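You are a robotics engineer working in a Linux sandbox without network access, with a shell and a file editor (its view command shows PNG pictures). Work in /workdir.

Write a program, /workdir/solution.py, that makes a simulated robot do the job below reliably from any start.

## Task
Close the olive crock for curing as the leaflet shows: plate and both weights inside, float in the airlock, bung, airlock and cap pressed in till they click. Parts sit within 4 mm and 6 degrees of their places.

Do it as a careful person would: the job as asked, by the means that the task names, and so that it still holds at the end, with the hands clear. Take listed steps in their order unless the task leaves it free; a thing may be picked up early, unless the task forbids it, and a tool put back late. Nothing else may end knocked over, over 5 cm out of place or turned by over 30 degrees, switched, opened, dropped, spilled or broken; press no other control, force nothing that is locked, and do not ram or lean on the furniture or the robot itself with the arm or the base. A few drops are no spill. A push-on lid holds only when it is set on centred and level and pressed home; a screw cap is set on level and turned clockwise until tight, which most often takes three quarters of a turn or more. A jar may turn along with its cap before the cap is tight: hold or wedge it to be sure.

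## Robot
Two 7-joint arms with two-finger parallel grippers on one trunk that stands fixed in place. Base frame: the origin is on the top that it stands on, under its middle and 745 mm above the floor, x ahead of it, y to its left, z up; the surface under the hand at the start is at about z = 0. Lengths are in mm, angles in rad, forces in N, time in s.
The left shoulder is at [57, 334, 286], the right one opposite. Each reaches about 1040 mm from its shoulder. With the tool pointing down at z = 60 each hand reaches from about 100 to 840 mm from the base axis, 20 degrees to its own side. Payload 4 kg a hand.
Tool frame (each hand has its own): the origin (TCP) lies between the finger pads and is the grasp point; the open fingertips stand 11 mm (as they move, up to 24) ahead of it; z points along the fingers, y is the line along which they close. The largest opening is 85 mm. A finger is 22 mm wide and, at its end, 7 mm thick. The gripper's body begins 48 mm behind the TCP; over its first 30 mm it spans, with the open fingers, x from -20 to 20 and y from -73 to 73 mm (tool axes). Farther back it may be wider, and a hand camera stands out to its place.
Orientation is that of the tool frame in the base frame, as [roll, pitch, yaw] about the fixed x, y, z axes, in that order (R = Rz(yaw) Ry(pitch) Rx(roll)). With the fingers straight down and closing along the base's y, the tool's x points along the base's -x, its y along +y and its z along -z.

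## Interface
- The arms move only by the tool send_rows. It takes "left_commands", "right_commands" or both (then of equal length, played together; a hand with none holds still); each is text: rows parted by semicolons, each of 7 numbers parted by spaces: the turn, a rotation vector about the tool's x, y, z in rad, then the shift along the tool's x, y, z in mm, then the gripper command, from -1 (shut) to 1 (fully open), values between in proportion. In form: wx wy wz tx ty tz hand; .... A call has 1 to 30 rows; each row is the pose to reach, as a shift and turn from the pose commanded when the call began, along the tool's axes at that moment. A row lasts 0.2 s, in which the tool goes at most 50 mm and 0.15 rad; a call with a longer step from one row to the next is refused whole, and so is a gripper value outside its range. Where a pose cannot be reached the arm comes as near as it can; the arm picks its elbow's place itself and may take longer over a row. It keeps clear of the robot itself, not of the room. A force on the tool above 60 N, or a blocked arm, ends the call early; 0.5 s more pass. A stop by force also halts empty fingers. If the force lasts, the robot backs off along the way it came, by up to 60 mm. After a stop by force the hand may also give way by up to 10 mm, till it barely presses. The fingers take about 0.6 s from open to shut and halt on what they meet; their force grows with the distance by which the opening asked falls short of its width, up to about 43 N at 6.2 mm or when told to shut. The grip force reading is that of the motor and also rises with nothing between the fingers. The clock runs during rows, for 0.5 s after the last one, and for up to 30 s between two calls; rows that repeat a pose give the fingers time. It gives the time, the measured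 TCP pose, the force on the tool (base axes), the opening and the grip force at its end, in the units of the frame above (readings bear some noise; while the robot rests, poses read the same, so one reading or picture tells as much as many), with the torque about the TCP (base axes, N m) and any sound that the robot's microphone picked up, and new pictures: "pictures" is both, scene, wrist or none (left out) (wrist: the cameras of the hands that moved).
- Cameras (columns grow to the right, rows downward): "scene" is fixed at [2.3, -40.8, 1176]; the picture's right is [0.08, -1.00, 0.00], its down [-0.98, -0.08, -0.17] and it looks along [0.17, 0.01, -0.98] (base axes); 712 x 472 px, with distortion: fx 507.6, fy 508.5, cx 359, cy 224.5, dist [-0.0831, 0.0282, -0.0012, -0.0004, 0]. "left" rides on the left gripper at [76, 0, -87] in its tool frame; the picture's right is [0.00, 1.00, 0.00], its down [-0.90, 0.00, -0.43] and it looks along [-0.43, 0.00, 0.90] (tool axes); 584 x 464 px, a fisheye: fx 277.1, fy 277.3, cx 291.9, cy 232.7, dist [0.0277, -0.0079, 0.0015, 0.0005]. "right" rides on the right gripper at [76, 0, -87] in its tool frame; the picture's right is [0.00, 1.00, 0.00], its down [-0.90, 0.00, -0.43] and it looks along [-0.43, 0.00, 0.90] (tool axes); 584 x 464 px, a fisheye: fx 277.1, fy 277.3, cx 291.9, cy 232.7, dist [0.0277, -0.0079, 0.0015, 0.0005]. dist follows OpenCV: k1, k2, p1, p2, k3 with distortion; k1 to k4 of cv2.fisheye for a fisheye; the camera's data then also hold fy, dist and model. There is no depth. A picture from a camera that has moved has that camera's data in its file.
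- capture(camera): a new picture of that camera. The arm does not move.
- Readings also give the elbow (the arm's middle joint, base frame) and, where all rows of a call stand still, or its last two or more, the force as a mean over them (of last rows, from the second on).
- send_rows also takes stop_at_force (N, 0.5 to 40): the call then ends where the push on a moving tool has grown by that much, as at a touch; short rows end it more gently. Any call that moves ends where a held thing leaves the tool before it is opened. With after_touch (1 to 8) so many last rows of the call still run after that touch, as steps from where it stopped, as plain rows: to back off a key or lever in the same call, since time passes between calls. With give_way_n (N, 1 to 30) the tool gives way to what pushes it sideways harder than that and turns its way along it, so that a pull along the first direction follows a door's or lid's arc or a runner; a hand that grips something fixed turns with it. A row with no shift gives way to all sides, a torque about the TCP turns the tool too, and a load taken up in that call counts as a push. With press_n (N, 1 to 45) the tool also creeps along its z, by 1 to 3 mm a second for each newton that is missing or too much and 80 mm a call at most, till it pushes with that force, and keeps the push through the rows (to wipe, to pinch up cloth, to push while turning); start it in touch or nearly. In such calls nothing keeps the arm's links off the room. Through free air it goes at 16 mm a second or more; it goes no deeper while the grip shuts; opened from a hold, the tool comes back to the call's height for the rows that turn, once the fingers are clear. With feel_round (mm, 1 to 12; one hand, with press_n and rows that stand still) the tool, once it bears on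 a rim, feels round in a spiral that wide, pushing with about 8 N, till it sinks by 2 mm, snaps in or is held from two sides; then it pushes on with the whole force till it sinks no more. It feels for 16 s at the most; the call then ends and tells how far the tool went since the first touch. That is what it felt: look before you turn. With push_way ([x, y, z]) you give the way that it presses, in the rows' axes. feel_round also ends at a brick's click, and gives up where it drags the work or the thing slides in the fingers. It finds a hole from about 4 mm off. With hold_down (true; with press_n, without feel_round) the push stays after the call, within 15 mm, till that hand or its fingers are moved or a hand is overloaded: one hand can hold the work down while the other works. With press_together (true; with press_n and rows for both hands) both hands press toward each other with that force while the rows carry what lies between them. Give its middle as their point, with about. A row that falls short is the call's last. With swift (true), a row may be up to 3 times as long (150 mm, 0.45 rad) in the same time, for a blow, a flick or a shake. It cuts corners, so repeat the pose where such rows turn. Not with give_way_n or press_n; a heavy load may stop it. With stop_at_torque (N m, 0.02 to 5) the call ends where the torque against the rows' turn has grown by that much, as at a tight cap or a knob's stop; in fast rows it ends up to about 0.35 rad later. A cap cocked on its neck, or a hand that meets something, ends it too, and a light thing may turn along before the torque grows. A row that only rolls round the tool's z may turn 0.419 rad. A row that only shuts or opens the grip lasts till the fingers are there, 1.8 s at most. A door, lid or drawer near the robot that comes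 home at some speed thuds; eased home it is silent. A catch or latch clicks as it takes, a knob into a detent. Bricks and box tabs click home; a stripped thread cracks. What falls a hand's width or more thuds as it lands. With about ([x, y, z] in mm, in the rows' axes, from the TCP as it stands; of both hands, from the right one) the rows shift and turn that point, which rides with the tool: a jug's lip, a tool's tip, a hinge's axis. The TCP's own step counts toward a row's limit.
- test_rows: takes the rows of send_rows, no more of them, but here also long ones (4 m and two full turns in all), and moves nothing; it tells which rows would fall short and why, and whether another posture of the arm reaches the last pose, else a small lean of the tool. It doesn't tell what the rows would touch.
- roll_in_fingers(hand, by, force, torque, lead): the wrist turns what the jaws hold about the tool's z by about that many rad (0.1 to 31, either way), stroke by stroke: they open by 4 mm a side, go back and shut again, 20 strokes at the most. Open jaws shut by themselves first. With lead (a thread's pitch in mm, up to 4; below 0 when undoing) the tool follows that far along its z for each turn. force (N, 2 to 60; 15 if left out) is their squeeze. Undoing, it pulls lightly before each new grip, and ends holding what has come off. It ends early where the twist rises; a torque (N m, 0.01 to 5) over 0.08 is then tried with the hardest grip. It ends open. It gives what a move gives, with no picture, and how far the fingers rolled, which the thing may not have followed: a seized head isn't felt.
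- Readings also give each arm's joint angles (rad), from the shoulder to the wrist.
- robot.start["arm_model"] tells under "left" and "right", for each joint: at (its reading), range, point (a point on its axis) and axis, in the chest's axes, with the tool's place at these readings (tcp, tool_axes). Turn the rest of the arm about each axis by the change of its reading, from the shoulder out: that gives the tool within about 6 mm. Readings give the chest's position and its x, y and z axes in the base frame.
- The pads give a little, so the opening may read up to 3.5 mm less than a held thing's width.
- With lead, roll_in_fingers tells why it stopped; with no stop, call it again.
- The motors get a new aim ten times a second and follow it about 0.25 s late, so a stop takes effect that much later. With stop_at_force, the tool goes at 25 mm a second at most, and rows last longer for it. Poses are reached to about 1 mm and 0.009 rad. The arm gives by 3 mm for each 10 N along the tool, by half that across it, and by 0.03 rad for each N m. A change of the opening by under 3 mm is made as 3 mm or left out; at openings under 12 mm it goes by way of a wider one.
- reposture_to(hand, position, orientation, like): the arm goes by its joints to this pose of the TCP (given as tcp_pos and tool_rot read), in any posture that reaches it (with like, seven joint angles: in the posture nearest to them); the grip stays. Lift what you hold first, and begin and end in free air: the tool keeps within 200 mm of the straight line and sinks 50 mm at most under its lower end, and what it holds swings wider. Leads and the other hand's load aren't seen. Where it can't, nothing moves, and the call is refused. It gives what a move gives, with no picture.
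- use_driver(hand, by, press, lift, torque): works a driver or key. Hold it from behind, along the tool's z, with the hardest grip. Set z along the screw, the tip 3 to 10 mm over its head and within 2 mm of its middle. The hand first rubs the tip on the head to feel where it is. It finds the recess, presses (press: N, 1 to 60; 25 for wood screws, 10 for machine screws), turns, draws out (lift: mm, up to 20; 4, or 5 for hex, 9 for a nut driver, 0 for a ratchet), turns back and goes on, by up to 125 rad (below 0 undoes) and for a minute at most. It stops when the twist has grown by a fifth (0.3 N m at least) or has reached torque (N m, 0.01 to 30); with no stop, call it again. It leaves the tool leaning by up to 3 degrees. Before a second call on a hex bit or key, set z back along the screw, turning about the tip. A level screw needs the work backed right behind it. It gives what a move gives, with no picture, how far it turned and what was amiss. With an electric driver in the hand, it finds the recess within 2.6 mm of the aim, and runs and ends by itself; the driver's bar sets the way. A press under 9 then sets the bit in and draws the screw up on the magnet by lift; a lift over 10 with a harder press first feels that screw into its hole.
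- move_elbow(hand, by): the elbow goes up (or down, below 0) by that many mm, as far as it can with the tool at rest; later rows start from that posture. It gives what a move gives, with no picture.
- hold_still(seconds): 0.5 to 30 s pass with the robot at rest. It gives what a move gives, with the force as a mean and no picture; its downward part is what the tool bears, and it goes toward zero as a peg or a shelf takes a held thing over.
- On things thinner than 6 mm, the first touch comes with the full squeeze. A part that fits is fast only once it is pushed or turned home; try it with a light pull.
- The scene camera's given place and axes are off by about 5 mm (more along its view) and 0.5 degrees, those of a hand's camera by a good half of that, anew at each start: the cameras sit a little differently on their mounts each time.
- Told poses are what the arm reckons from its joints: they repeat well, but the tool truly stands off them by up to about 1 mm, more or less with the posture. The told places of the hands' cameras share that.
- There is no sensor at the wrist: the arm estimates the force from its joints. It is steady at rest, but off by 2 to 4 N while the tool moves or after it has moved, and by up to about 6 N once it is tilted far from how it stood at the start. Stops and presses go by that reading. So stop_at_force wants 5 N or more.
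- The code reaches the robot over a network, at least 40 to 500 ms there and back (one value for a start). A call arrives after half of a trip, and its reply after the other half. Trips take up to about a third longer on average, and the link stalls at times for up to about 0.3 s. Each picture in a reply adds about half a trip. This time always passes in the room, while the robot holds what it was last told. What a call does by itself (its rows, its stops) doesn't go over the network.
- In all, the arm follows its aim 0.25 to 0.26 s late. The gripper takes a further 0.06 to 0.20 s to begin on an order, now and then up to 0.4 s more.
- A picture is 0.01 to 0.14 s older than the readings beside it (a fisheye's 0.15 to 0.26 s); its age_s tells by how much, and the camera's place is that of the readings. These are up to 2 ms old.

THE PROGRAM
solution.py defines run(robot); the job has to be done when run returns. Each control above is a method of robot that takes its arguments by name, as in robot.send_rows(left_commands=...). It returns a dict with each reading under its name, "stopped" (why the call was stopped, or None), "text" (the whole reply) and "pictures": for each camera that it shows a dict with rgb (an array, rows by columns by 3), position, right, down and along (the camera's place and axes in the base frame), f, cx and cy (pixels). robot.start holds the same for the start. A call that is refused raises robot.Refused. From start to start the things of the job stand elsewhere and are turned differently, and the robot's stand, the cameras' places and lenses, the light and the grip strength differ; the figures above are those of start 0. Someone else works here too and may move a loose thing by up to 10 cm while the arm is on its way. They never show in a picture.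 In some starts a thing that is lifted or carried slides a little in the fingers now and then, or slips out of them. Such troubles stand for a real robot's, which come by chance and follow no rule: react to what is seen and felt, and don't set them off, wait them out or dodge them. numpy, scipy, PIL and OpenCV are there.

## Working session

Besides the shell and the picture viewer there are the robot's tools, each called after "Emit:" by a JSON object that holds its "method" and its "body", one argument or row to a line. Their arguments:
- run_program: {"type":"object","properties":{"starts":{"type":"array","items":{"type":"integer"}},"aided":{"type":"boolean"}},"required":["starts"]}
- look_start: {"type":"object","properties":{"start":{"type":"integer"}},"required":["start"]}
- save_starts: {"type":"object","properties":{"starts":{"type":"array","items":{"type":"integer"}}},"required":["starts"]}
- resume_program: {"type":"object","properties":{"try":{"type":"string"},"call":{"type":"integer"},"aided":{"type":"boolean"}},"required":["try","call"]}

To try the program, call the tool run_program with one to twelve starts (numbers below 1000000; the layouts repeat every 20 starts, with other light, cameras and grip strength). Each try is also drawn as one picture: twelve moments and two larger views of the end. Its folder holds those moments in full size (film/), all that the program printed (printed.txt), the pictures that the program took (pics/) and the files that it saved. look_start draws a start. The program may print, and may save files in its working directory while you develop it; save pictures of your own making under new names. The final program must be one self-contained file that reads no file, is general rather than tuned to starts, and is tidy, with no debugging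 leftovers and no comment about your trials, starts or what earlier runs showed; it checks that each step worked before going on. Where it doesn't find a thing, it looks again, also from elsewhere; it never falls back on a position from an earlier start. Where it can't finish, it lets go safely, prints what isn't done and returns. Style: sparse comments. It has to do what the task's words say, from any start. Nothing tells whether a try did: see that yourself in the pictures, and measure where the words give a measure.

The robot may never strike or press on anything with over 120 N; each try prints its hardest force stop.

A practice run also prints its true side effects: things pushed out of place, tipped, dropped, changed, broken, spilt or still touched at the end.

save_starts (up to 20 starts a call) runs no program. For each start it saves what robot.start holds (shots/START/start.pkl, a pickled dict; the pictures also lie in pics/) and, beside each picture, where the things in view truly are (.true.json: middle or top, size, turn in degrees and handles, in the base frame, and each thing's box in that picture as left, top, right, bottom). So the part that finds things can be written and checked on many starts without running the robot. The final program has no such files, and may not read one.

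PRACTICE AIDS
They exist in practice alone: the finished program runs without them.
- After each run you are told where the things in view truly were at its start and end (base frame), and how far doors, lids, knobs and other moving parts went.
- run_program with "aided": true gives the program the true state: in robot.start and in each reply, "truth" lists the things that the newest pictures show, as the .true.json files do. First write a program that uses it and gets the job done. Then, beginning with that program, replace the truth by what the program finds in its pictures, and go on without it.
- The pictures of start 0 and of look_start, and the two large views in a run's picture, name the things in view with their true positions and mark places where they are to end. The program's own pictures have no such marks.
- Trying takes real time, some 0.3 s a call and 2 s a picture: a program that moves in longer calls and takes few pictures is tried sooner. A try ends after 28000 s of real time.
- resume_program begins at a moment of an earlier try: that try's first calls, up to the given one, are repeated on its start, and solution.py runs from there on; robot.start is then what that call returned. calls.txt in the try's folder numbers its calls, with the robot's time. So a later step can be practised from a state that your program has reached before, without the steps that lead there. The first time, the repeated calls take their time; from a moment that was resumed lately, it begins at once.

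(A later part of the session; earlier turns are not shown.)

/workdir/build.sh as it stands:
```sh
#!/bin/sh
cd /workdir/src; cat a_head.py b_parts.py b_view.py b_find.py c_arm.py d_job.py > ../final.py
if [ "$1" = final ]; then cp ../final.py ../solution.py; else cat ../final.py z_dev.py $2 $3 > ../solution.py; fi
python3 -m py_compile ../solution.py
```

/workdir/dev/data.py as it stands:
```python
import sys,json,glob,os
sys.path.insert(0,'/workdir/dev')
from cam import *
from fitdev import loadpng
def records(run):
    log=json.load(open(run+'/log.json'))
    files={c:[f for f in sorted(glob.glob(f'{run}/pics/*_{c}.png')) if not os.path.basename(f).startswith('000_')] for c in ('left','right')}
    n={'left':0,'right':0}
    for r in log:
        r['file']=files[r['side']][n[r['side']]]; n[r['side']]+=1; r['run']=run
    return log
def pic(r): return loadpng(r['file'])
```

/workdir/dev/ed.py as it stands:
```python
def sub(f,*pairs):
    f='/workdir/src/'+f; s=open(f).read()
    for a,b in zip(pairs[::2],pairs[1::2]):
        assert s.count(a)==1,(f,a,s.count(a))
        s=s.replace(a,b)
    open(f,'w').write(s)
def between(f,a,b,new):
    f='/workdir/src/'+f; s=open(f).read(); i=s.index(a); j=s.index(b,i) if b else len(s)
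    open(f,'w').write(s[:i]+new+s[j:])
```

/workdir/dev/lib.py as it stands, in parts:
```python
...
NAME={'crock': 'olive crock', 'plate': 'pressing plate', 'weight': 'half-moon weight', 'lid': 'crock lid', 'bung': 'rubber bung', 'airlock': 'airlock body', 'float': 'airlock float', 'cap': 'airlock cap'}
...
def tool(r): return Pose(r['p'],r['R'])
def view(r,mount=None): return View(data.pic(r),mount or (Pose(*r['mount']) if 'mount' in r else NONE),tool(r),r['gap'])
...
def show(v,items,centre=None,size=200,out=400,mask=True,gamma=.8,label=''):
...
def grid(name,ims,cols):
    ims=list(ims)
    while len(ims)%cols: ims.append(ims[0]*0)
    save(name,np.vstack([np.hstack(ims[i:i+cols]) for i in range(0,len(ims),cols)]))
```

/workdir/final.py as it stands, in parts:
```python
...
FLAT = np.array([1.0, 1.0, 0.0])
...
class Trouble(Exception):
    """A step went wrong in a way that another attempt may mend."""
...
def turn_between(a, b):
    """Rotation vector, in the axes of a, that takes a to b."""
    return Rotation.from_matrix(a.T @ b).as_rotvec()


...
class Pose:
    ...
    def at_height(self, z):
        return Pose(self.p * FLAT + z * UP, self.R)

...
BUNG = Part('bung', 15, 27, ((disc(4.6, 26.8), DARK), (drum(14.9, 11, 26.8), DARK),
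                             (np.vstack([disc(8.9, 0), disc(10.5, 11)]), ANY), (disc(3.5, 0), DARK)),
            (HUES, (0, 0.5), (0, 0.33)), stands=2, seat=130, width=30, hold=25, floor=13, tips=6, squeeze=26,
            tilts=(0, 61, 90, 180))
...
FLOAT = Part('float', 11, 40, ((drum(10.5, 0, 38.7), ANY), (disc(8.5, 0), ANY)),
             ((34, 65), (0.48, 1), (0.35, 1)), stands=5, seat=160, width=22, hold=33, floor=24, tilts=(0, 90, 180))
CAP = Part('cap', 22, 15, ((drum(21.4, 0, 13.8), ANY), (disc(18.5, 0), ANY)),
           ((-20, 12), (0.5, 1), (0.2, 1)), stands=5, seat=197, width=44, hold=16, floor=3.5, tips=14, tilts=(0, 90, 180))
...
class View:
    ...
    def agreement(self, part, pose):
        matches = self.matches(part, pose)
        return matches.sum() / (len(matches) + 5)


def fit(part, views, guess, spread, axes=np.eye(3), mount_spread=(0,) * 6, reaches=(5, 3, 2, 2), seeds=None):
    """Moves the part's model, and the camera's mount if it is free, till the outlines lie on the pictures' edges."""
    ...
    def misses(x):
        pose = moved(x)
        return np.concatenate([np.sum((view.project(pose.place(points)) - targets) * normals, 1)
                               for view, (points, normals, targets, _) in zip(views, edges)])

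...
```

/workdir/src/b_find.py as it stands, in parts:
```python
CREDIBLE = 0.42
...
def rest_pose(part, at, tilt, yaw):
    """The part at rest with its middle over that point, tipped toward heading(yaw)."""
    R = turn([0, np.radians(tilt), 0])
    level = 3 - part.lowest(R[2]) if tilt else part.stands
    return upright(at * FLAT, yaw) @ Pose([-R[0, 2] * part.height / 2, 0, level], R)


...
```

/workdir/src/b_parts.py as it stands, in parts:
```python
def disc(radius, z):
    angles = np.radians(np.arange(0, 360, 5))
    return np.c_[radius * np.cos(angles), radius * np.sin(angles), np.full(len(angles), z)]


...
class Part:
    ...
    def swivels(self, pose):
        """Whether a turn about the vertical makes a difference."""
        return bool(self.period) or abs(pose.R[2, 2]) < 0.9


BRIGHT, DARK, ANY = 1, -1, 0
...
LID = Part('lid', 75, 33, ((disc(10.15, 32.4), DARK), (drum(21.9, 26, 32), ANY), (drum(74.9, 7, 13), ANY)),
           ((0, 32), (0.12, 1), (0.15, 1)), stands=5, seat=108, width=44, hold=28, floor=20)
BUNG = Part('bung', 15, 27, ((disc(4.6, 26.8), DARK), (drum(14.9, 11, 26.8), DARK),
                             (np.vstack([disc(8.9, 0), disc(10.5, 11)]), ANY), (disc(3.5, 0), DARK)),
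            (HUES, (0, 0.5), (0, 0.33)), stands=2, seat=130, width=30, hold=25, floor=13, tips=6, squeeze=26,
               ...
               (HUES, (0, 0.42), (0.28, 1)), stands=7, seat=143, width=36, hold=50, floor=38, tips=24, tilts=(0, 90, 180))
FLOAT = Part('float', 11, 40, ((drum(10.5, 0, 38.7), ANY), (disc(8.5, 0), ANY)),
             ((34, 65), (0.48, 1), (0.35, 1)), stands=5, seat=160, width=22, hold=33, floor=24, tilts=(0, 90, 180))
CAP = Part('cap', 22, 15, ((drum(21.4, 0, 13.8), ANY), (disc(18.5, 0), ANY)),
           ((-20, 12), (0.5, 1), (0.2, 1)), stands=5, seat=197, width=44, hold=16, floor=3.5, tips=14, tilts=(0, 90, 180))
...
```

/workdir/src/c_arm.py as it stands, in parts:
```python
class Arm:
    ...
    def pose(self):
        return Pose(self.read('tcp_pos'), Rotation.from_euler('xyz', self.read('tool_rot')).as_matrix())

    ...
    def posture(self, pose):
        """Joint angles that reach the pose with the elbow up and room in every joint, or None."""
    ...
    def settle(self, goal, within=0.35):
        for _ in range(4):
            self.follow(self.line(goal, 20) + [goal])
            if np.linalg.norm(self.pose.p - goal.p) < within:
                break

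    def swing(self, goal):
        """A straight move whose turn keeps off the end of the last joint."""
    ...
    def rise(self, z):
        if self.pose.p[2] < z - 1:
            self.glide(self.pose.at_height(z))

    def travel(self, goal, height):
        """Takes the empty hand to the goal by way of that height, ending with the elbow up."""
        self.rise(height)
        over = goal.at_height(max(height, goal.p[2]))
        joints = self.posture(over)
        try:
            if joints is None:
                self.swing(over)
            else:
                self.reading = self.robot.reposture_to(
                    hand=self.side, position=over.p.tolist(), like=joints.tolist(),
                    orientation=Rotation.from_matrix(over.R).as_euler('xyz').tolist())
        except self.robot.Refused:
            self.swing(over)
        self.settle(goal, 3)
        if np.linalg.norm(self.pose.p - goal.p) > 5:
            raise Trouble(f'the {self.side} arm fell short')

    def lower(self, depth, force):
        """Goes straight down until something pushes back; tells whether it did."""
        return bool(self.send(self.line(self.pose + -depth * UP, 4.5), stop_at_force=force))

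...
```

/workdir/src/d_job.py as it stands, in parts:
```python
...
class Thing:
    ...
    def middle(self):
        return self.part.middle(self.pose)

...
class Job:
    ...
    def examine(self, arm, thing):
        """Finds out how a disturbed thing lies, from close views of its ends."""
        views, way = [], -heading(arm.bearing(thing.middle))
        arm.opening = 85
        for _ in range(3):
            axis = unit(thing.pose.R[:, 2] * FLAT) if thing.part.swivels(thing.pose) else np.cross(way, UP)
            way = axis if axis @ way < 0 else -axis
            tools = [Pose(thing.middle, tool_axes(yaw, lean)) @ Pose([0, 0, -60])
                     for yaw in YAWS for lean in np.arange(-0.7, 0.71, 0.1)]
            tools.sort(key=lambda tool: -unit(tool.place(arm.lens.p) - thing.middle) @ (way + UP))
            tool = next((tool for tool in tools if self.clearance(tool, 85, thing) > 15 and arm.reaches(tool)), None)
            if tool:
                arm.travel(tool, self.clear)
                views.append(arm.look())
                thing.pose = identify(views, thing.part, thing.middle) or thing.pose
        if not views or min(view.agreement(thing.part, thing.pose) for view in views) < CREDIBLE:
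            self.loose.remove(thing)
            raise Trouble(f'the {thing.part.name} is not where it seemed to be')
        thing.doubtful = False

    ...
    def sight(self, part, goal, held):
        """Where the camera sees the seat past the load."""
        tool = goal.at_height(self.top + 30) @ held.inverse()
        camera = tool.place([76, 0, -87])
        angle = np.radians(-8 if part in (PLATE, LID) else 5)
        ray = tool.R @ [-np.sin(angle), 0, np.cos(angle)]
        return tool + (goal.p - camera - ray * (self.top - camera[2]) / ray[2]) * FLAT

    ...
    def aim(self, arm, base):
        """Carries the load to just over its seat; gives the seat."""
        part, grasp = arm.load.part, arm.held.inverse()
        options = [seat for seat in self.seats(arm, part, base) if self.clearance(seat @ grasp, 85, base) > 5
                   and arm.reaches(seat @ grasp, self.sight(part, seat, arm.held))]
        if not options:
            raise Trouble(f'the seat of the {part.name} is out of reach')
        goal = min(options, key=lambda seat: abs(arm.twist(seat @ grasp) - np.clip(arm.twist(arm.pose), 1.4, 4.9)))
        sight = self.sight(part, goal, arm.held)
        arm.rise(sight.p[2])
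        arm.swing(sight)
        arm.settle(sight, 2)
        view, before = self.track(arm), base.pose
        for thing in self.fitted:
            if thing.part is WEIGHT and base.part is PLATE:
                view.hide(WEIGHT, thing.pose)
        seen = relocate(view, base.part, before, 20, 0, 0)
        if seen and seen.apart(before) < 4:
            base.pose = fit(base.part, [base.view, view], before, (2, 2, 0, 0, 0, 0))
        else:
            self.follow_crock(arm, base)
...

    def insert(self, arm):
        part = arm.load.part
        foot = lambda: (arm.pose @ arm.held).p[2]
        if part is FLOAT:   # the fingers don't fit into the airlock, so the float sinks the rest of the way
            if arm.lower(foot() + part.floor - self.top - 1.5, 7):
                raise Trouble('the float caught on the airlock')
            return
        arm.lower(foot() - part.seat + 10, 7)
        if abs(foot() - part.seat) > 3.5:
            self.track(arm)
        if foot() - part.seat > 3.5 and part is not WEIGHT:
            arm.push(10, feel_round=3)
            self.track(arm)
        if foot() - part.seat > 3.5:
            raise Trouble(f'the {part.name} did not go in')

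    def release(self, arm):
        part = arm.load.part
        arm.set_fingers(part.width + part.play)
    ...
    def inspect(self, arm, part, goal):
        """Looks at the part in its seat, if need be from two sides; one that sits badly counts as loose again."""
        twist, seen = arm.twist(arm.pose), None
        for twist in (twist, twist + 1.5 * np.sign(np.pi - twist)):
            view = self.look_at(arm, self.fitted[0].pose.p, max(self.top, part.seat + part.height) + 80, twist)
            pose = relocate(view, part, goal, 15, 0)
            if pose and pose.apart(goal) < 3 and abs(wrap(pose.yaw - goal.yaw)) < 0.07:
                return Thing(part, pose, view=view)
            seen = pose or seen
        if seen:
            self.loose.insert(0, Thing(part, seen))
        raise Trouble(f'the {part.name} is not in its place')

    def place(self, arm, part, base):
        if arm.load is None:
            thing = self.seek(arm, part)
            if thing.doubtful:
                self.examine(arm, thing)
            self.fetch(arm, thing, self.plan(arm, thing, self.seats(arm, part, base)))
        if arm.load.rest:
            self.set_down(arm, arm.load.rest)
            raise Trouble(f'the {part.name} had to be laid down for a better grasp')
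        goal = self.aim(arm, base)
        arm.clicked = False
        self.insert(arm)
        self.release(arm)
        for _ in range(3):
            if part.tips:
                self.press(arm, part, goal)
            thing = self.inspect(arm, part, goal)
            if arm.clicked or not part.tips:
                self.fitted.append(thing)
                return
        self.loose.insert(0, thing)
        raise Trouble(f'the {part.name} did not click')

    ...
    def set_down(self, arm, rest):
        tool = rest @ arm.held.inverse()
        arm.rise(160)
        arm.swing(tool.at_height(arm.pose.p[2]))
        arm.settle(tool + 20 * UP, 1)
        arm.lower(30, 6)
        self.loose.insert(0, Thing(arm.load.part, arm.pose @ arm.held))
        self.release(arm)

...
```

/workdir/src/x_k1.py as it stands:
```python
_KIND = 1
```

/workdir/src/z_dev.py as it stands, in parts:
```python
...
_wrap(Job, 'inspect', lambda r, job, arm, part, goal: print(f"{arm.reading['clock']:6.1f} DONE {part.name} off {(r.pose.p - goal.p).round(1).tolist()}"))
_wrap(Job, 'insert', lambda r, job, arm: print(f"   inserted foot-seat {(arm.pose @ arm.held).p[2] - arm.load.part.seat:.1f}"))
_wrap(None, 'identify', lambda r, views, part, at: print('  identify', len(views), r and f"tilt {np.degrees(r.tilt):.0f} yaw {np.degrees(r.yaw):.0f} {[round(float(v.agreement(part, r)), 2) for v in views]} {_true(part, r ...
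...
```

View /workdir/view/a.png

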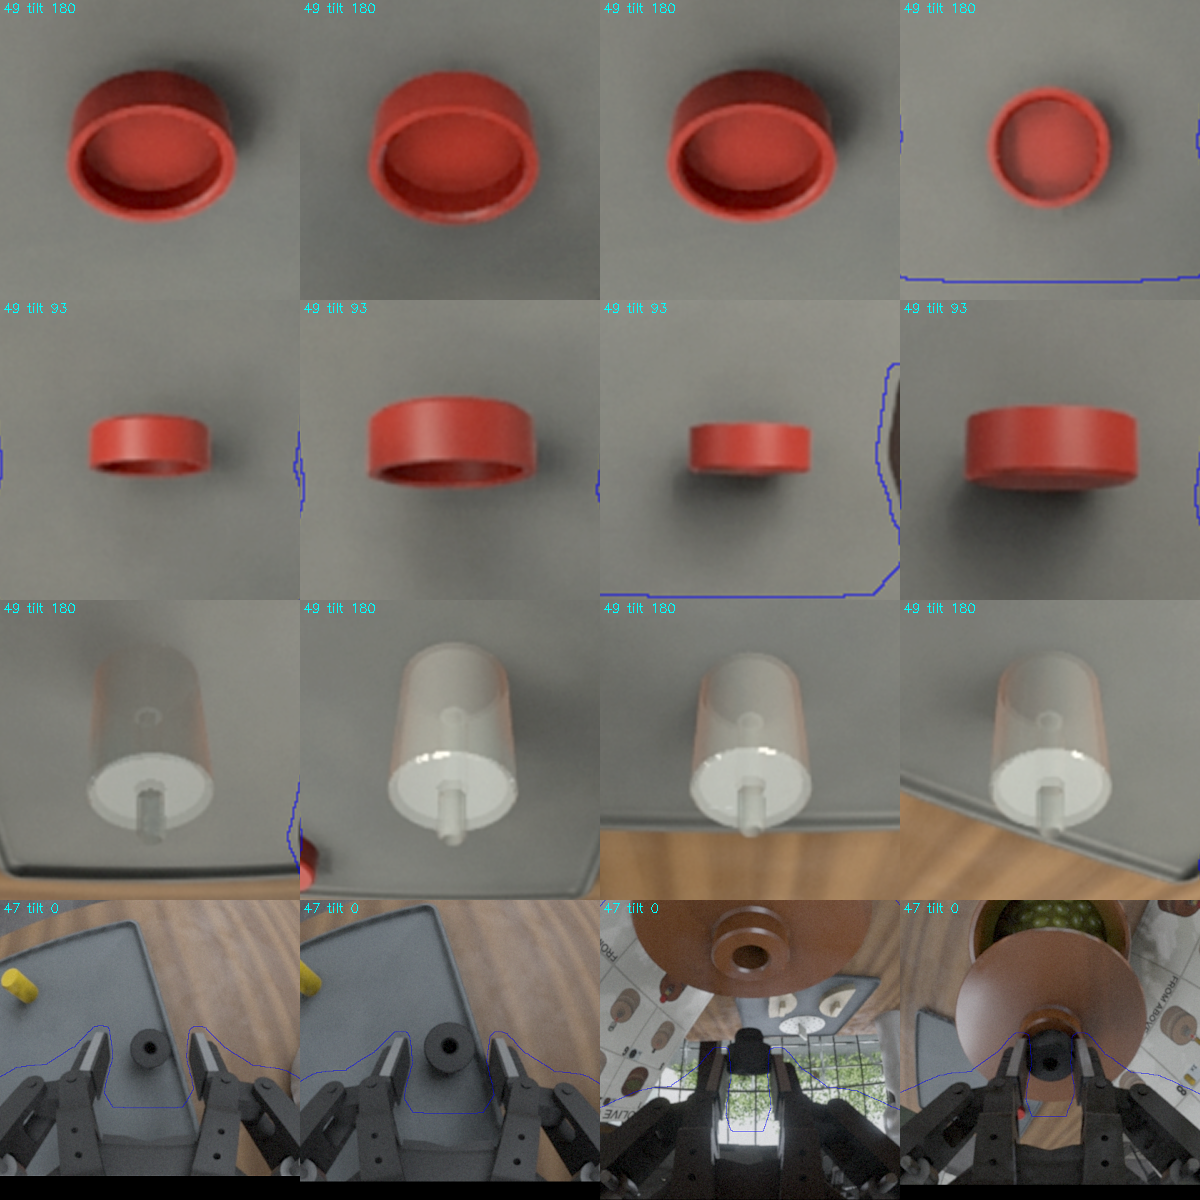

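```bash
cd /workdir/dev; cat > z.py <<'E'
from lib import *
ims=[]
for run,part,idx,tilt in (('019_start49',CAP,(75,76,77,78),180),('019_start49',FLOAT,(57,58,59,60),180),('017_start43',BUNG,(37,38,39,40),180),('017_start45',FLOAT,(19,20,21,22),90)):
    rs=data.records('/workdir/runs/'+run); rs=[rs[i] for i in idx]; vs=[view(r) for r in rs]
    t=[t for t in rs[0]['truth'] if t['name']==NAME[part.name]][-1]
    p=rest_pose(part,np.array(t['centre']),tilt,np.radians(276)); p=p+(t['centre']-part.middle(p))
    p=fit(part,vs,p,(2,2,2,0,0,.1*(tilt==90))); print(part.middle(p)-t['centre'])
    ims+=[show(v,[(part,p)],size=100,out=300,gamma=.7) for v in vs]
grid('a',ims,4)
E
python3 z.py
```

```text
[-0.26918942  0.63591097 -0.06345909]
[0.05291665 0.88277414 1.0965063 ]
[-0.02431185 -0.11511299  1.70559014]
[-1.22914038 -0.74813497  0.91187219]
```

View /workdir/view/a.png

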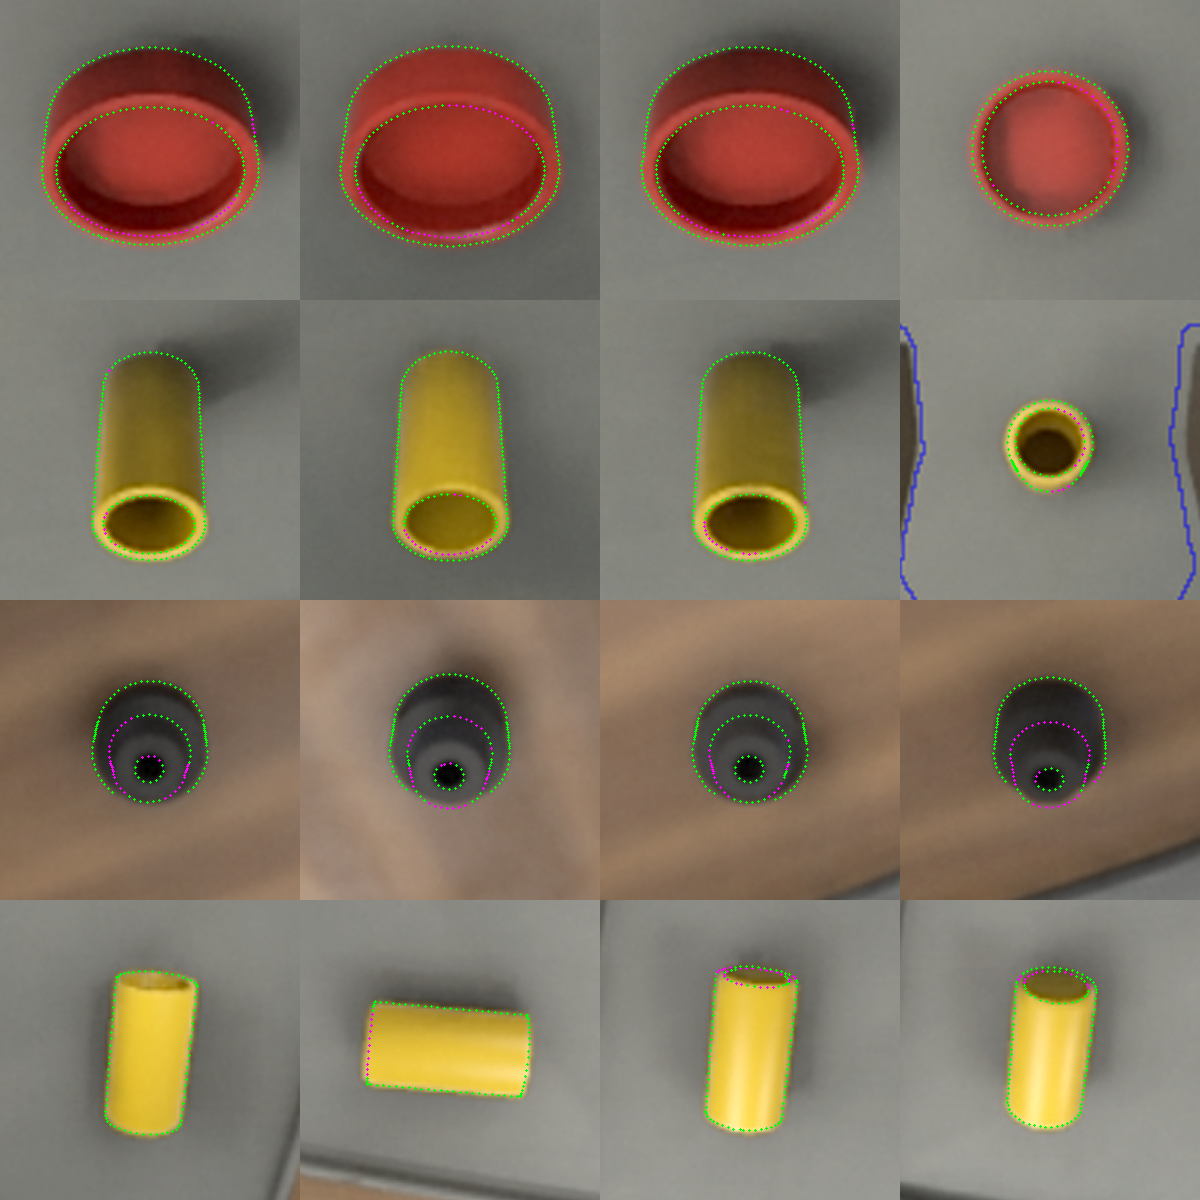

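```bash
cd /workdir; python3 - <<'E'
import sys; sys.path.insert(0,'/workdir/dev')
from ed import *
sub('b_parts.py','(disc(8.5, 0), ANY)','(disc(8.1, 0), DARK)','(disc(18.5, 0), ANY)','(disc(18.1, 0), DARK)')
between('c_arm.py','    def travel(','    def lower(','''    def misses(self, goal):
        return np.linalg.norm(self.pose.p - goal.p) > 5 or np.linalg.norm(turn_between(self.pose.R, goal.R)) > 0.05

    def travel(self, goal, height):
        """Goes to the goal by way of that height, moving by the joints and ending with the elbow up."""
        self.rise(height)
        over = goal.at_height(max(height, goal.p[2]))
        joints = self.posture(over)
        try:
            if joints is None:
                self.swing(over)
            else:
                self.reading = self.robot.reposture_to(
                    hand=self.side, position=over.p.tolist(), like=joints.tolist(),
                    orientation=Rotation.from_matrix(over.R).as_euler('xyz').tolist())
        except self.robot.Refused:
            self.swing(over)
        self.settle(goal, 3)
        if self.misses(goal):
            raise Trouble(f'the {self.side} arm fell short')

    def carry(self, goal):
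        """Takes a load to the goal, in a level line if the arm can."""
        self.rise(goal.p[2])
        self.swing(goal)
        self.settle(goal, 2)
        if self.misses(goal):
            self.travel(goal, goal.p[2] + 60)

''')
sub('d_job.py','''        arm.rise(sight.p[2])
        arm.swing(sight)
        arm.settle(sight, 2)
''','''        arm.carry(sight)
''','''            arm.swing(sight)
''','''            arm.carry(sight)
''','''        arm.rise(160)
        arm.swing(tool.at_height(arm.pose.p[2]))
''','''        arm.carry(tool.at_height(max(160, arm.pose.p[2])))
''','''    def insert(self, arm):''','''    def insert(self, arm, goal):''','self.insert(arm)','self.insert(arm, goal)',
'''            raise Trouble(f'the {part.name} did not go in')
''','''            raise Trouble(f'the {part.name} did not go in')
        if part is LID:
            arm.settle(arm.pose + (goal.p - (arm.pose @ arm.held).p) * FLAT, 0.5)
''','''        if seen:
            self.loose.insert(0, Thing(part, seen))
''','''        if arm.clicked or seen and part is FLOAT:   # held by its seat, so it is the lid that has slid a little
            return Thing(part, seen or goal, view=view)
        if seen:
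            self.loose.insert(0, Thing(part, seen))
''','min(view.agreement(thing.part, thing.pose) for view in views) < CREDIBLE','np.median([view.agreement(thing.part, thing.pose) for view in views]) < CREDIBLE')
sub('z_dev.py',"lambda r, job, arm: print(f\"   inserted","lambda r, job, arm, goal: print(f\"   inserted off {((arm.pose @ arm.held).p - goal.p).round(1).tolist()}")
E
cd dev; cat > z.py <<'E'
from lib import *
sets=[('017_start43',(37,38,39,40),180,0),('017_start45',(37,38,39,40),90,234),('018_start48',(20,21,22),90,20),('019_start47',(16,17,18),90,41)]
D=[]
for run,idx,tilt,yaw in sets:
    rs=data.records('/workdir/runs/'+run); rs=[rs[i] for i in idx]; vs=[view(r) for r in rs]
    t=[t for t in rs[0]['truth'] if t['name']==NAME['bung']][-1]
    p=rest_pose(BUNG,np.array(t['centre']),tilt,np.radians(yaw)); D.append((vs,p+(t['centre']-BUNG.middle(p))))
for r0 in (7.7,8.1,8.5,8.9):
  for r1 in (9.3,9.7,10.1,10.5):
   for z0 in (0,.8):
    B=replace(BUNG,pieces=(*BUNG.pieces[:2],(np.vstack([disc(r0,z0),disc(r1,11)]),ANY),(disc(3.5,z0),DARK)))
    a=[np.mean([v.agreement(B,q) for v in vs]) for vs,p in D for q in [fit(B,vs,p,(2,2,2,0,0,.1*B.swivels(p)))]]
    print(r0,r1,z0,np.round(a,2),round(np.mean(a),3))
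E
python3 z.py | sort -k8 -n | awk '{print}' | sort -t']' -k2 -n | tail -8
```

```text
7.7 10.1 0 [0.76 0.69 0.79 0.7 ] 0.736
8.5 9.7 0.8 [0.75 0.73 0.79 0.69] 0.738
8.1 10.1 0.8 [0.76 0.72 0.8  0.69] 0.74
8.1 10.1 0 [0.76 0.73 0.8  0.68] 0.741
8.9 10.5 0.8 [0.73 0.76 0.8  0.67] 0.741
8.5 10.5 0.8 [0.73 0.74 0.82 0.69] 0.745
8.9 10.1 0.8 [0.74 0.76 0.81 0.67] 0.746
8.5 10.1 0.8 [0.75 0.74 0.82 0.69] 0.749
```

```bash
cd /workdir; python3 - <<'E'
import sys; sys.path.insert(0,'/workdir/dev')
from ed import *
sub('b_parts.py','(np.vstack([disc(8.9, 0), disc(10.5, 11)]), ANY), (disc(3.5, 0), DARK)','(np.vstack([disc(8.5, 0.6), disc(10.1, 11)]), ANY), (disc(3.5, 0), DARK)')
E
./build.sh dev x_tip.py x_k1.py; cat > dev/brief.sh <<'E'
#!/bin/sh
grep -v "find #" $1/out.txt | grep -v "stop_at_force': 10}.*gap=[0-9.]* $" | grep -v "press_n': [0-9]*}.*gap=[0-9.]* $" | sed 's/\["stopped in row.*force on the tool changed.*/TOUCH/' | cut -c1-${2:-170}
E
chmod +x dev/brief.sh
```

```text
(no output)
```

Emit:
{"method": "run_program", "body": {
  "starts": [50,53,54],
  "aided": true
}}

```text
start 50: the program ran to its end; ended at 730 s after 374 calls; force stops 0; side effects: none; picture: runs/020_start50/film.png
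truly, at the start (base frame, mm): olive crock middle [383.0, -91.0, 58.0], turned -13.0 degrees; pressing plate middle [331.0, 326.0, 24.0], turned -60.0 degrees; half-moon weight middle [290.0, 182.0, 22.0], turned -90.0 degrees; half-moon weight middle [398.0, 183.0, 22.0], turned 90.0 degrees; crock lid middle [345.0, -353.0, 22.0], turned -90.0 degrees; airlock float middle [343.0, -503.0, 25.0], turned -90.0 degrees; rubber bung middle [226.0, -382.0, 19.0], turned 177.0 degrees; airlock body middle [440.0, -508.0, 38.0], turned -90.0 degrees; airlock cap middle [455.0, -420.0, 13.0], turned -90.0 degrees; olive crock leaflet middle [612.0, -135.0, 133.0], turned -89.0 degrees; airlock tray middle [355.0, -408.0, 11.0], turned -90.0 degrees
truly, at the end (base frame, mm): olive crock middle [383.0, -90.0, 58.0], turned -13.0 degrees; pressing plate middle [331.0, 326.0, 24.0], turned -60.0 degrees; half-moon weight middle [290.0, 182.0, 22.0], turned -90.0 degrees; half-moon weight middle [398.0, 183.0, 22.0], turned 90.0 degrees; crock lid middle [383.0, -90.0, 125.0], turned -53.0 degrees; airlock float middle [381.0, -89.0, 180.0], turned 65.0 degrees; rubber bung middle [383.0, -90.0, 144.0], turned -115.0 degrees; airlock body middle [383.0, -90.0, 174.0], turned -24.0 degrees; airlock cap middle [383.0, -90.0, 204.0], turned -67.0 degrees; balcony door left sash middle [289.0, 541.0, 362.0], slid to 0.0 (shut 0.0, open 600.0); airlock tray middle [355.0, -408.0, 11.0], turned -90.0 degrees; weights tray middle [351.0, 254.0, 6.0], turned -90.0 degrees
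truly, parts that move: balcony door left sash slides from 0 (shut) to 600 (open) mm: 0 at the start, 0 to 0 on the way, 0 at the end
the bung is not where it was
the bung is not where it seemed to be
the airlock is not where it was
the airlock is not where it seemed to be

start 53: the program ran to its end; ended at 630 s after 380 calls; force stops 0; side effects: none; picture: runs/020_start53/film.png
truly, at the start (base frame, mm): olive crock middle [341.0, -147.0, 58.0], turned -88.0 degrees; pressing plate middle [271.0, 270.0, 24.0], turned -63.0 degrees; half-moon weight middle [222.0, 128.0, 22.0], turned -93.0 degrees; half-moon weight middle [330.0, 122.0, 22.0], turned 87.0 degrees; crock lid middle [295.0, -403.0, 22.0], turned -90.0 degrees; airlock float middle [293.0, -553.0, 25.0], turned -90.0 degrees; rubber bung middle [222.0, -540.0, 19.0], turned 21.0 degrees; airlock body middle [390.0, -558.0, 38.0], turned -90.0 degrees; airlock cap middle [405.0, -470.0, 13.0], turned -90.0 degrees; olive crock leaflet middle [564.0, -115.0, 133.0], turned -90.0 degrees; airlock tray middle [305.0, -458.0, 11.0], turned -90.0 degrees
truly, at the end (base frame, mm): olive crock middle [341.0, -147.0, 58.0], turned -88.0 degrees; pressing plate middle [271.0, 270.0, 24.0], turned -63.0 degrees; half-moon weight middle [222.0, 128.0, 22.0], turned -93.0 degrees; half-moon weight middle [330.0, 122.0, 22.0], turned 87.0 degrees; crock lid middle [344.0, -147.0, 125.0], turned -42.0 degrees; airlock float middle [288.0, -417.0, 15.0], turned 174.0 degrees; rubber bung middle [344.0, -147.0, 144.0], turned -28.0 degrees; airlock body middle [344.0, -147.0, 174.0], turned -141.0 degrees; airlock cap middle [405.0, -470.0, 13.0], turned -90.0 degrees;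 balcony door left sash middle [239.0, 491.0, 362.0], slid to 0.0 (shut 0.0, open 600.0); airlock tray middle [305.0, -458.0, 11.0], turned -90.0 degrees; weights tray middle [287.0, 197.0, 6.0], turned -93.0 degrees
truly, parts that move: balcony door left sash slides from 0 (shut) to 600 (open) mm: 0 at the start, 0 to 0 on the way, 0 at the end
HARNESS no way bung 180
the float caught on the airlock
the float caught on the airlock
the float caught on the airlock
the float caught on the airlock
the float caught on the airlock
the float caught on the airlock
the float caught on the airlock
the float caught on the airlock
Not fitted: float, cap

start 54: the program ran to its end; ended at 399 s after 185 calls; force stops 0; side effects: none; picture: runs/020_start54/film.png
truly, at the start (base frame, mm): olive crock middle [386.0, 111.0, 58.0], turned 79.0 degrees; pressing plate middle [335.0, 534.0, 24.0], turned -60.0 degrees; half-moon weight middle [293.0, 390.0, 22.0], turned -90.0 degrees; half-moon weight middle [402.0, 390.0, 22.0], turned 90.0 degrees; crock lid middle [345.0, -153.0, 22.0], turned -90.0 degrees; airlock float middle [343.0, -303.0, 25.0], turned -90.0 degrees; rubber bung middle [127.0, -209.0, 14.0], turned -12.0 degrees; airlock body middle [440.0, -308.0, 38.0], turned -90.0 degrees; airlock cap middle [455.0, -220.0, 13.0], turned -90.0 degrees; airlock tray middle [355.0, -208.0, 11.0], turned -90.0 degrees; olive crock leaflet middle [605.0, 127.0, 133.0], turned -90.0 degrees
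truly, at the end (base frame, mm): olive crock middle [386.0, 111.0, 58.0], turned 79.0 degrees; pressing plate middle [335.0, 534.0, 24.0], turned -60.0 degrees; half-moon weight middle [293.0, 390.0, 22.0], turned -90.0 degrees; half-moon weight middle [402.0, 390.0, 22.0], turned 90.0 degrees; crock lid middle [384.0, 113.0, 125.0], turned -56.0 degrees; airlock float middle [343.0, -303.0, 25.0], turned -90.0 degrees; rubber bung middle [125.0, -209.0, 14.0], turned -14.0 degrees; airlock body middle [440.0, -308.0, 38.0], turned -90.0 degrees; airlock cap middle [455.0, -220.0, 13.0], turned -90.0 degrees; balcony door left sash middle [289.0, 741.0, 362.0], slid to 0.0 (shut 0.0, open 600.0); weights tray middle [355.0, 462.0, 6.0], turned -90.0 degrees; airlock tray middle [355.0, -208.0, 11.0], turned -90.0 degrees
truly, parts that move: balcony door left sash slides from 0 (shut) to 600 (open) mm: 0 at the start, 0 to 0 on the way, 0 at the end
row 1 steps farther than a row can; nothing moved
the bung did not go in
the bung did not go in
the bung did not go in
the bung did not go in
the bung did not go in
the bung did not go in
the bung did not go in
Not fitted: bung, airlock, float, cap
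```

```bash
cd /workdir; dev/brief.sh runs/020_start54 200 | head -50; echo; dev/brief.sh runs/020_start53 200 | head -70
```

```text
  mount right [ 1.51 -2.33  0.68] [-0.06 -0.01  0.01]
  62.0 PLAN lid at [344.0, -153.0, 5.0] tilt 0 lean 0 relay False twist 1.80 room 67
   held [0.1, 0.0, 41.2] gap 42.4 from [344.5, -153.1, 5.6] err=[-0.5, -0.1, 0.6]
   track #10 [1.0, 0.4, 41.5] foot-seat 37.4 gap 42.4 err=[-0.4, -0.7, -0.1]
   track #11 [0.9, 0.3, 41.6] foot-seat 16.3 gap 42.4 err=[-0.2, 0.1, -0.2]
   103.7 right {'stop_at_force': 7} p=[385.9, 111.5, 149.6] F=[0.3, 1.3, -3.3] gap=42.4 TOUCH
   inserted off [-0.3, -0.2, 0.0] foot-seat 0.0
 111.6 DONE lid off [-0.9, 0.5, 0.0]
   held [-8.5, 0.0, 29.0] gap 28.1 from [125.9, -209.0, 0.4] err=[-1.1, -0.0, 0.4]
   139.5 right  p=[135.0, -194.9, 160.0] F=[-0.9, -0.5, -0.4] gap=28.1 ['right hand out of reach, approached as far as the arm can: row 5 (row 5: joint 4 at its end (1 is at the shoulder); short by 6.
row 1 steps farther than a row can; nothing moved
   track #16 [-8.8, 0.4, 30.4] foot-seat 40.3 gap 28.1 err=[-0.1, 0.3, -1.9]
   track #17 [-8.4, 0.3, 29.5] foot-seat 21.2 gap 29.1 err=[-0.8, 0.0, -0.6]
   153.4 right {'stop_at_force': 7} p=[371.3, 117.3, 165.1] F=[-1.3, 1.2, 1.9] gap=29.1 TOUCH
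   track #18 [-8.0, 0.4, 28.9] foot-seat 8.8 gap 29.1 err=[-0.4, -0.0, -0.4]
   171.3 right {'press_n': 10, 'feel_round': 3} p=[371.3, 114.5, 165.3] F=[0.9, 6.2, 6.4] gap=29.1 ['the right tool went since the first touch: [-0.3, -2.6, 0.2]']
   track #19 [-7.8, 0.4, 29.1] foot-seat 9.0 gap 29.1 err=[-0.6, -0.0, -0.7]
the bung did not go in
   track #20 [-8.2, 0.4, 29.7] foot-seat 40.9 gap 29.1 err=[-0.7, 0.4, -1.5]
   track #21 [-7.7, 0.4, 29.1] foot-seat 20.9 gap 29.1 err=[0.3, 0.1, -1.0]
   186.8 right {'stop_at_force': 7} p=[370.8, 116.7, 164.9] F=[-1.7, 1.7, 0.8] gap=29.1 TOUCH
   track #22 [-8.0, 0.5, 29.2] foot-seat 8.4 gap 29.1 err=[-0.9, -0.6, -1.0]
   204.7 right {'press_n': 10, 'feel_round': 3} p=[369.9, 120.5, 164.9] F=[-4.8, -0.4, 6.9] gap=29.1 ['the right tool went since the first touch: [-1.1, 3.7, 0.0]']
   track #23 [-7.6, 0.7, 29.3] foot-seat 8.7 gap 29.1 err=[-0.7, -0.3, -1.6]
the bung did not go in
   track #24 [-7.9, 0.4, 29.6] foot-seat 41.4 gap 29.1 err=[-0.5, 0.4, -1.5]
   track #25 [-7.4, 0.3, 28.9] foot-seat 20.5 gap 29.1 err=[-0.7, 0.3, -0.8]
   217.6 right {'stop_at_force': 7} p=[371.2, 117.1, 165.1] F=[-1.5, 0.5, 0.7] gap=29.1 TOUCH
   track #26 [-7.1, 0.4, 28.4] foot-seat 9.8 gap 29.1 err=[-0.5, -0.2, -0.4]
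   235.4 right {'press_n': 10, 'feel_round': 3} p=[371.0, 121.4, 165.2] F=[-0.4, -1.1, 5.6] gap=29.1 ['the right tool went since the first touch: [-0.4, 4.4, 0.2]']
   track #27 [-6.7, 0.4, 28.0] foot-seat 10.4 gap 29.1 err=[0.0, 0.2, 0.2]
the bung did not go in
   track #28 [-6.9, 0.4, 28.4] foot-seat 40.4 gap 29.1 err=[-0.0, -0.2, -0.2] TILT=2
   track #29 [-6.7, 0.3, 28.0] foot-seat 20.1 gap 29.1 err=[-0.0, -0.2, 0.3] TILT=2
   250.9 right {'stop_at_force': 7} p=[371.0, 117.2, 165.2] F=[-3.6, 1.2, 0.3] gap=29.1 TOUCH
   track #30 [-6.5, 0.3, 27.8] foot-seat 10.6 gap 29.1 err=[-0.5, -0.0, 0.6] TILT=2
   268.8 right {'press_n': 10, 'feel_round': 3} p=[370.2, 113.4, 164.9] F=[0.7, -0.2, 7.3] gap=29.1 ['the right tool went since the first touch: [-1.2, -3.6, -0.2]']
   track #31 [-6.5, 0.3, 27.9] foot-seat 10.4 gap 29.1 err=[-0.6, 0.2, 0.0] TILT=2
the bung did not go in
   track #32 [-6.4, 0.3, 27.7] foot-seat 41.4 gap 29.1 err=[0.2, -0.1, 0.2] TILT=3
   track #33 [-6.2, 0.3, 27.3] foot-seat 20.3 gap 29.1 err=[-0.0, 0.4, 0.8] TILT=3
   284.1 right {'stop_at_force': 7} p=[371.6, 116.9, 165.3] F=[-1.3, 1.3, 0.3] gap=29.1 TOUCH
   track #34 [-6.0, 0.4, 26.9] foot-seat 11.8 gap 29.1 err=[-0.2, -0.0, 1.0] TILT=2
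   302.0 right {'press_n': 10, 'feel_round': 3} p=[370.6, 121.9, 164.8] F=[-2.7, -0.6, 7.4] gap=29.1 ['the right tool went since the first touch: [-1.0, 4.8, 0.0]']
   track #35 [-5.3, 0.5, 26.2] foot-seat 12.2 gap 29.1 err=[-0.4, -0.6, 1.8] TILT=5
the bung did not go in
   track #36 [-5.2, 0.4, 26.2] foot-seat 41.7 gap 29.1 err=[-0.1, 0.1, 1.9] TILT=5
   track #37 [-5.0, 0.3, 25.9] foot-seat 20.6 gap 29.1 err=[-0.3, 0.3, 2.0] TILT=5
   317.6 right {'stop_at_force': 7} p=[372.2, 117.3, 165.2] F=[-0.9, 0.6, 0.0] gap=29.1 TOUCH
   track #38 [-4.8, 0.4, 25.5] foot-seat 13.5 gap 29.1 err=[-1.1, 0.0, 2.8] TILT=5

  mount right [-1.76  0.21 -3.83] [-0.26  0.04  0.17]
  55.7 PLAN lid at [295.0, -403.0, 5.0] tilt 0 lean 0 relay False twist 4.49 room 58
   held [0.1, 0.0, 41.8] gap 43.9 from [295.9, -402.9, 5.8] err=[0.9, 0.1, 0.8]
   track #10 [-0.2, 0.4, 42.4] foot-seat 36.7 gap 43.9 err=[0.7, 0.5, 0.7]
   track #11 [-0.2, 0.4, 42.5] foot-seat 15.5 gap 43.9 err=[0.5, 1.4, 0.0]
    83.8 right {'stop_at_force': 7} p=[342.1, -148.5, 150.8] F=[-1.6, -0.5, -3.2] gap=43.9 TOUCH
   inserted off [0.1, -0.6, -0.0] foot-seat -0.0
  93.4 DONE lid off [1.1, 0.3, 0.0]
   held [-7.8, 0.0, 28.9] gap 28.3 from [222.5, -540.2, 5.7] err=[0.5, -0.2, 0.7]
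   134.1 right {'stop_at_force': 6} p=[297.1, -392.0, 29.5] F=[-2.4, 0.9, 0.4] gap=27.3 TOUCH
 136.7 HARNESS laid bung 90
HARNESS no way bung 180
  identify 1 tilt 90 yaw -110 [0.83] err=[0.1, 0.7, -0.5] TILT=90
  identify 2 tilt 90 yaw -111 [0.83, 0.79] err=[0.3, 0.1, 0.1] TILT=90
  identify 3 tilt 90 yaw -111 [0.86, 0.72, 0.83] err=[0.2, 0.3, 0.1] TILT=90
 169.4 PLAN bung at [307.0, -366.0, 20.0] tilt 90 lean -44 relay False twist 5.41 room 38
   held [17.1, 0.0, 35.6] gap 28.1 from [307.2, -366.5, 20.5] err=[0.7, -0.2, 1.0] TILT=90
   track #22 [16.9, 0.4, 34.5] foot-seat 42.9 gap 28.1 err=[-0.9, 1.3, 0.7]
   track #23 [16.8, 0.5, 34.6] foot-seat 20.1 gap 28.9 err=[-0.7, 0.7, 0.1]
   213.5 right {'stop_at_force': 7} p=[332.1, -145.1, 176.3] F=[-1.9, 0.0, -0.7] gap=28.9 TOUCH
   track #24 [16.6, 0.8, 34.4] foot-seat 9.9 gap 28.9 err=[-0.8, 1.4, 0.7]
   218.4 right {'press_n': 10, 'feel_round': 3} p=[331.1, -145.0, 167.5] F=[0.7, -0.8, 0.1] gap=28.9 ['the right tool went since the first touch: [-0.7, 0.1, -8.7]', 'stopped in row 8 (right hand): it
   track #25 [16.5, 1.0, 34.1] foot-seat 1.8 gap 28.9 err=[-0.3, 1.5, 0.1]
   inserted off [-0.4, 0.8, 1.8] foot-seat 1.8
   225.9 right {'stop_at_force': 6} p=[344.2, -147.0, 182.8] F=[0.4, -0.9, 1.8] gap=6.8 TOUCH
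   232.8 right {'press_n': 35} p=[344.5, -143.9, 181.0] F=[-5.4, -3.2, 37.7] gap=6.8 ['heard: snap']
 238.0 DONE bung off [0.4, 0.3, 0.0]
   held [32.6, -0.0, 46.0] gap 35.9 from [389.9, -557.6, 7.0] err=[-0.1, 0.4, 0.0]
   282.1 right {'stop_at_force': 6} p=[269.0, -415.7, 31.4] F=[-2.3, -0.1, -0.8] gap=35.9 TOUCH
 284.6 HARNESS laid airlock 90
  identify 1 tilt 90 yaw -95 [0.74] err=[0.5, 0.8, -0.7] TILT=90
  identify 2 tilt 90 yaw -95 [0.75, 0.39] err=[0.5, 0.3, -0.0] TILT=90
  identify 3 tilt 90 yaw -95 [0.75, 0.34, 0.63] err=[0.3, 0.4, 0.0] TILT=90
 321.7 PLAN airlock at [276.0, -361.0, 23.0] tilt 90 lean -44 relay False twist 5.65 room 38
   held [34.9, 0.0, 52.4] gap 35.6 from [277.0, -360.7, 22.9] err=[1.3, 0.4, -0.1] TILT=90
   track #36 [34.9, 0.0, 52.4] foot-seat 43.9 gap 35.6 err=[0.1, 0.8, -0.2]
   track #37 [34.9, 0.0, 52.4] foot-seat 23.4 gap 35.6 err=[-0.1, 0.4, -0.4]
   371.0 right {'stop_at_force': 7} p=[333.4, -145.0, 206.7] F=[-0.9, -1.8, 2.5] gap=35.6 TOUCH
   inserted off [0.0, 0.1, 1.7] foot-seat 1.7
   380.2 right {'stop_at_force': 6} p=[344.5, -148.0, 230.6] F=[0.1, -1.7, 3.8] gap=24.4 TOUCH
   384.5 right {'press_n': 25} p=[344.6, -148.5, 229.2] F=[-5.1, -5.2, 26.1] gap=22.1 ['heard: snap']
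   385.6 right  p=[343.9, -148.2, 239.6] F=[-1.2, -0.8, 2.4] gap=24.4 ['stopped in row 3 (right hand): the held thing left the tool; the commanded pose is now the measured one']
 389.5 DONE airlock off [0.3, 0.5, 0.0]
   held [19.5, 0.0, 43.9] gap 20.8 from [294.8, -552.2, 3.9] err=[1.8, 0.8, -1.1]
   436.2 right {'stop_at_force': 6} p=[284.4, -441.8, 30.2] F=[-2.0, -2.3, 2.9] gap=20.3 TOUCH
 438.7 HARNESS laid float 90
  identify 1 tilt 90 yaw 84 [0.83] err=[-0.0, 0.9, 0.6] TILT=89
  identify 2 tilt 90 yaw 83 [0.86, 0.95] err=[0.1, 1.4, 0.2] TILT=89
  identify 3 tilt 90 yaw 84 [0.86, 0.95, 0.83] err=[0.0, 1.4, 0.2] TILT=89
 478.9 PLAN float at [286.0, -436.0, 16.0] tilt 90 lean -52 relay False twist 0.98 room 23
   held [25.6, -0.0, 43.6] gap 20.0 from [285.9, -435.9, 17.9] err=[-0.0, 2.0, 2.4] TILT=89
   track #48 [25.4, -0.1, 44.2] foot-seat 74.3 gap 20.0 err=[-0.2, -1.9, 1.3] TILT=179
   track #49 [25.3, -0.0, 44.3] foot-seat 53.9 gap 20.0 err=[0.6, -1.0, 1.2] TILT=179
   519.6 right {'stop_at_force': 7} p=[340.4, -165.8, 238.3] F=[-2.5, -1.6, 1.1] gap=20.0 TOUCH
the float caught on the airlock
   track #50 [25.4, -0.1, 44.0] foot-seat 74.4 gap 20.0 err=[-0.2, -1.1, 1.3] TILT=179
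   track #51 [25.2, 0.1, 44.4] foot-seat 53.7 gap 20.0 err=[-0.3, -1.3, 1.5] TILT=179
   531.1 right {'stop_at_force': 7} p=[339.8, -165.5, 238.0] F=[-2.4, -1.1, 1.3] gap=20.0 TOUCH
the float caught on the airlock
   track #52 [25.2, -0.0, 44.4] foot-seat 74.9 gap 20.0 err=[0.5, -0.9, 1.4] TILT=179
   track #53 [25.1, 0.1, 44.4] foot-seat 53.7 gap 20.0 err=[-0.1, -0.7, 1.3] TILT=179
   542.3 right {'stop_at_force': 7} p=[340.3, -165.6, 238.2] F=[-3.5, 0.1, 2.9] gap=20.0 TOUCH
the float caught on the airlock
   track #54 [25.1, 0.1, 44.4] foot-seat 75.4 gap 20.0 err=[-0.2, -1.1, 1.3] TILT=179
   track #55 [24.9, 0.1, 44.8] foot-seat 54.3 gap 20.0 err=[-0.3, -1.1, 1.1] TILT=180
   553.7 right {'stop_at_force': 7} p=[340.0, -166.2, 237.9] F=[-0.7, -0.5, 2.2] gap=20.0 TOUCH
the float caught on the airlock
   track #56 [24.9, 0.2, 44.8] foot-seat 75.9 gap 20.0 err=[-0.2, -0.1, 1.1] TILT=179
   track #57 [24.9, 0.2, 44.7] foot-seat 54.0 gap 20.0 err=[-0.3, -1.1, 1.4] TILT=179
   568.0 right {'stop_at_force': 7} p=[340.9, -166.5, 237.9] F=[-2.0, 0.9, 2.4] gap=20.0 TOUCH
```

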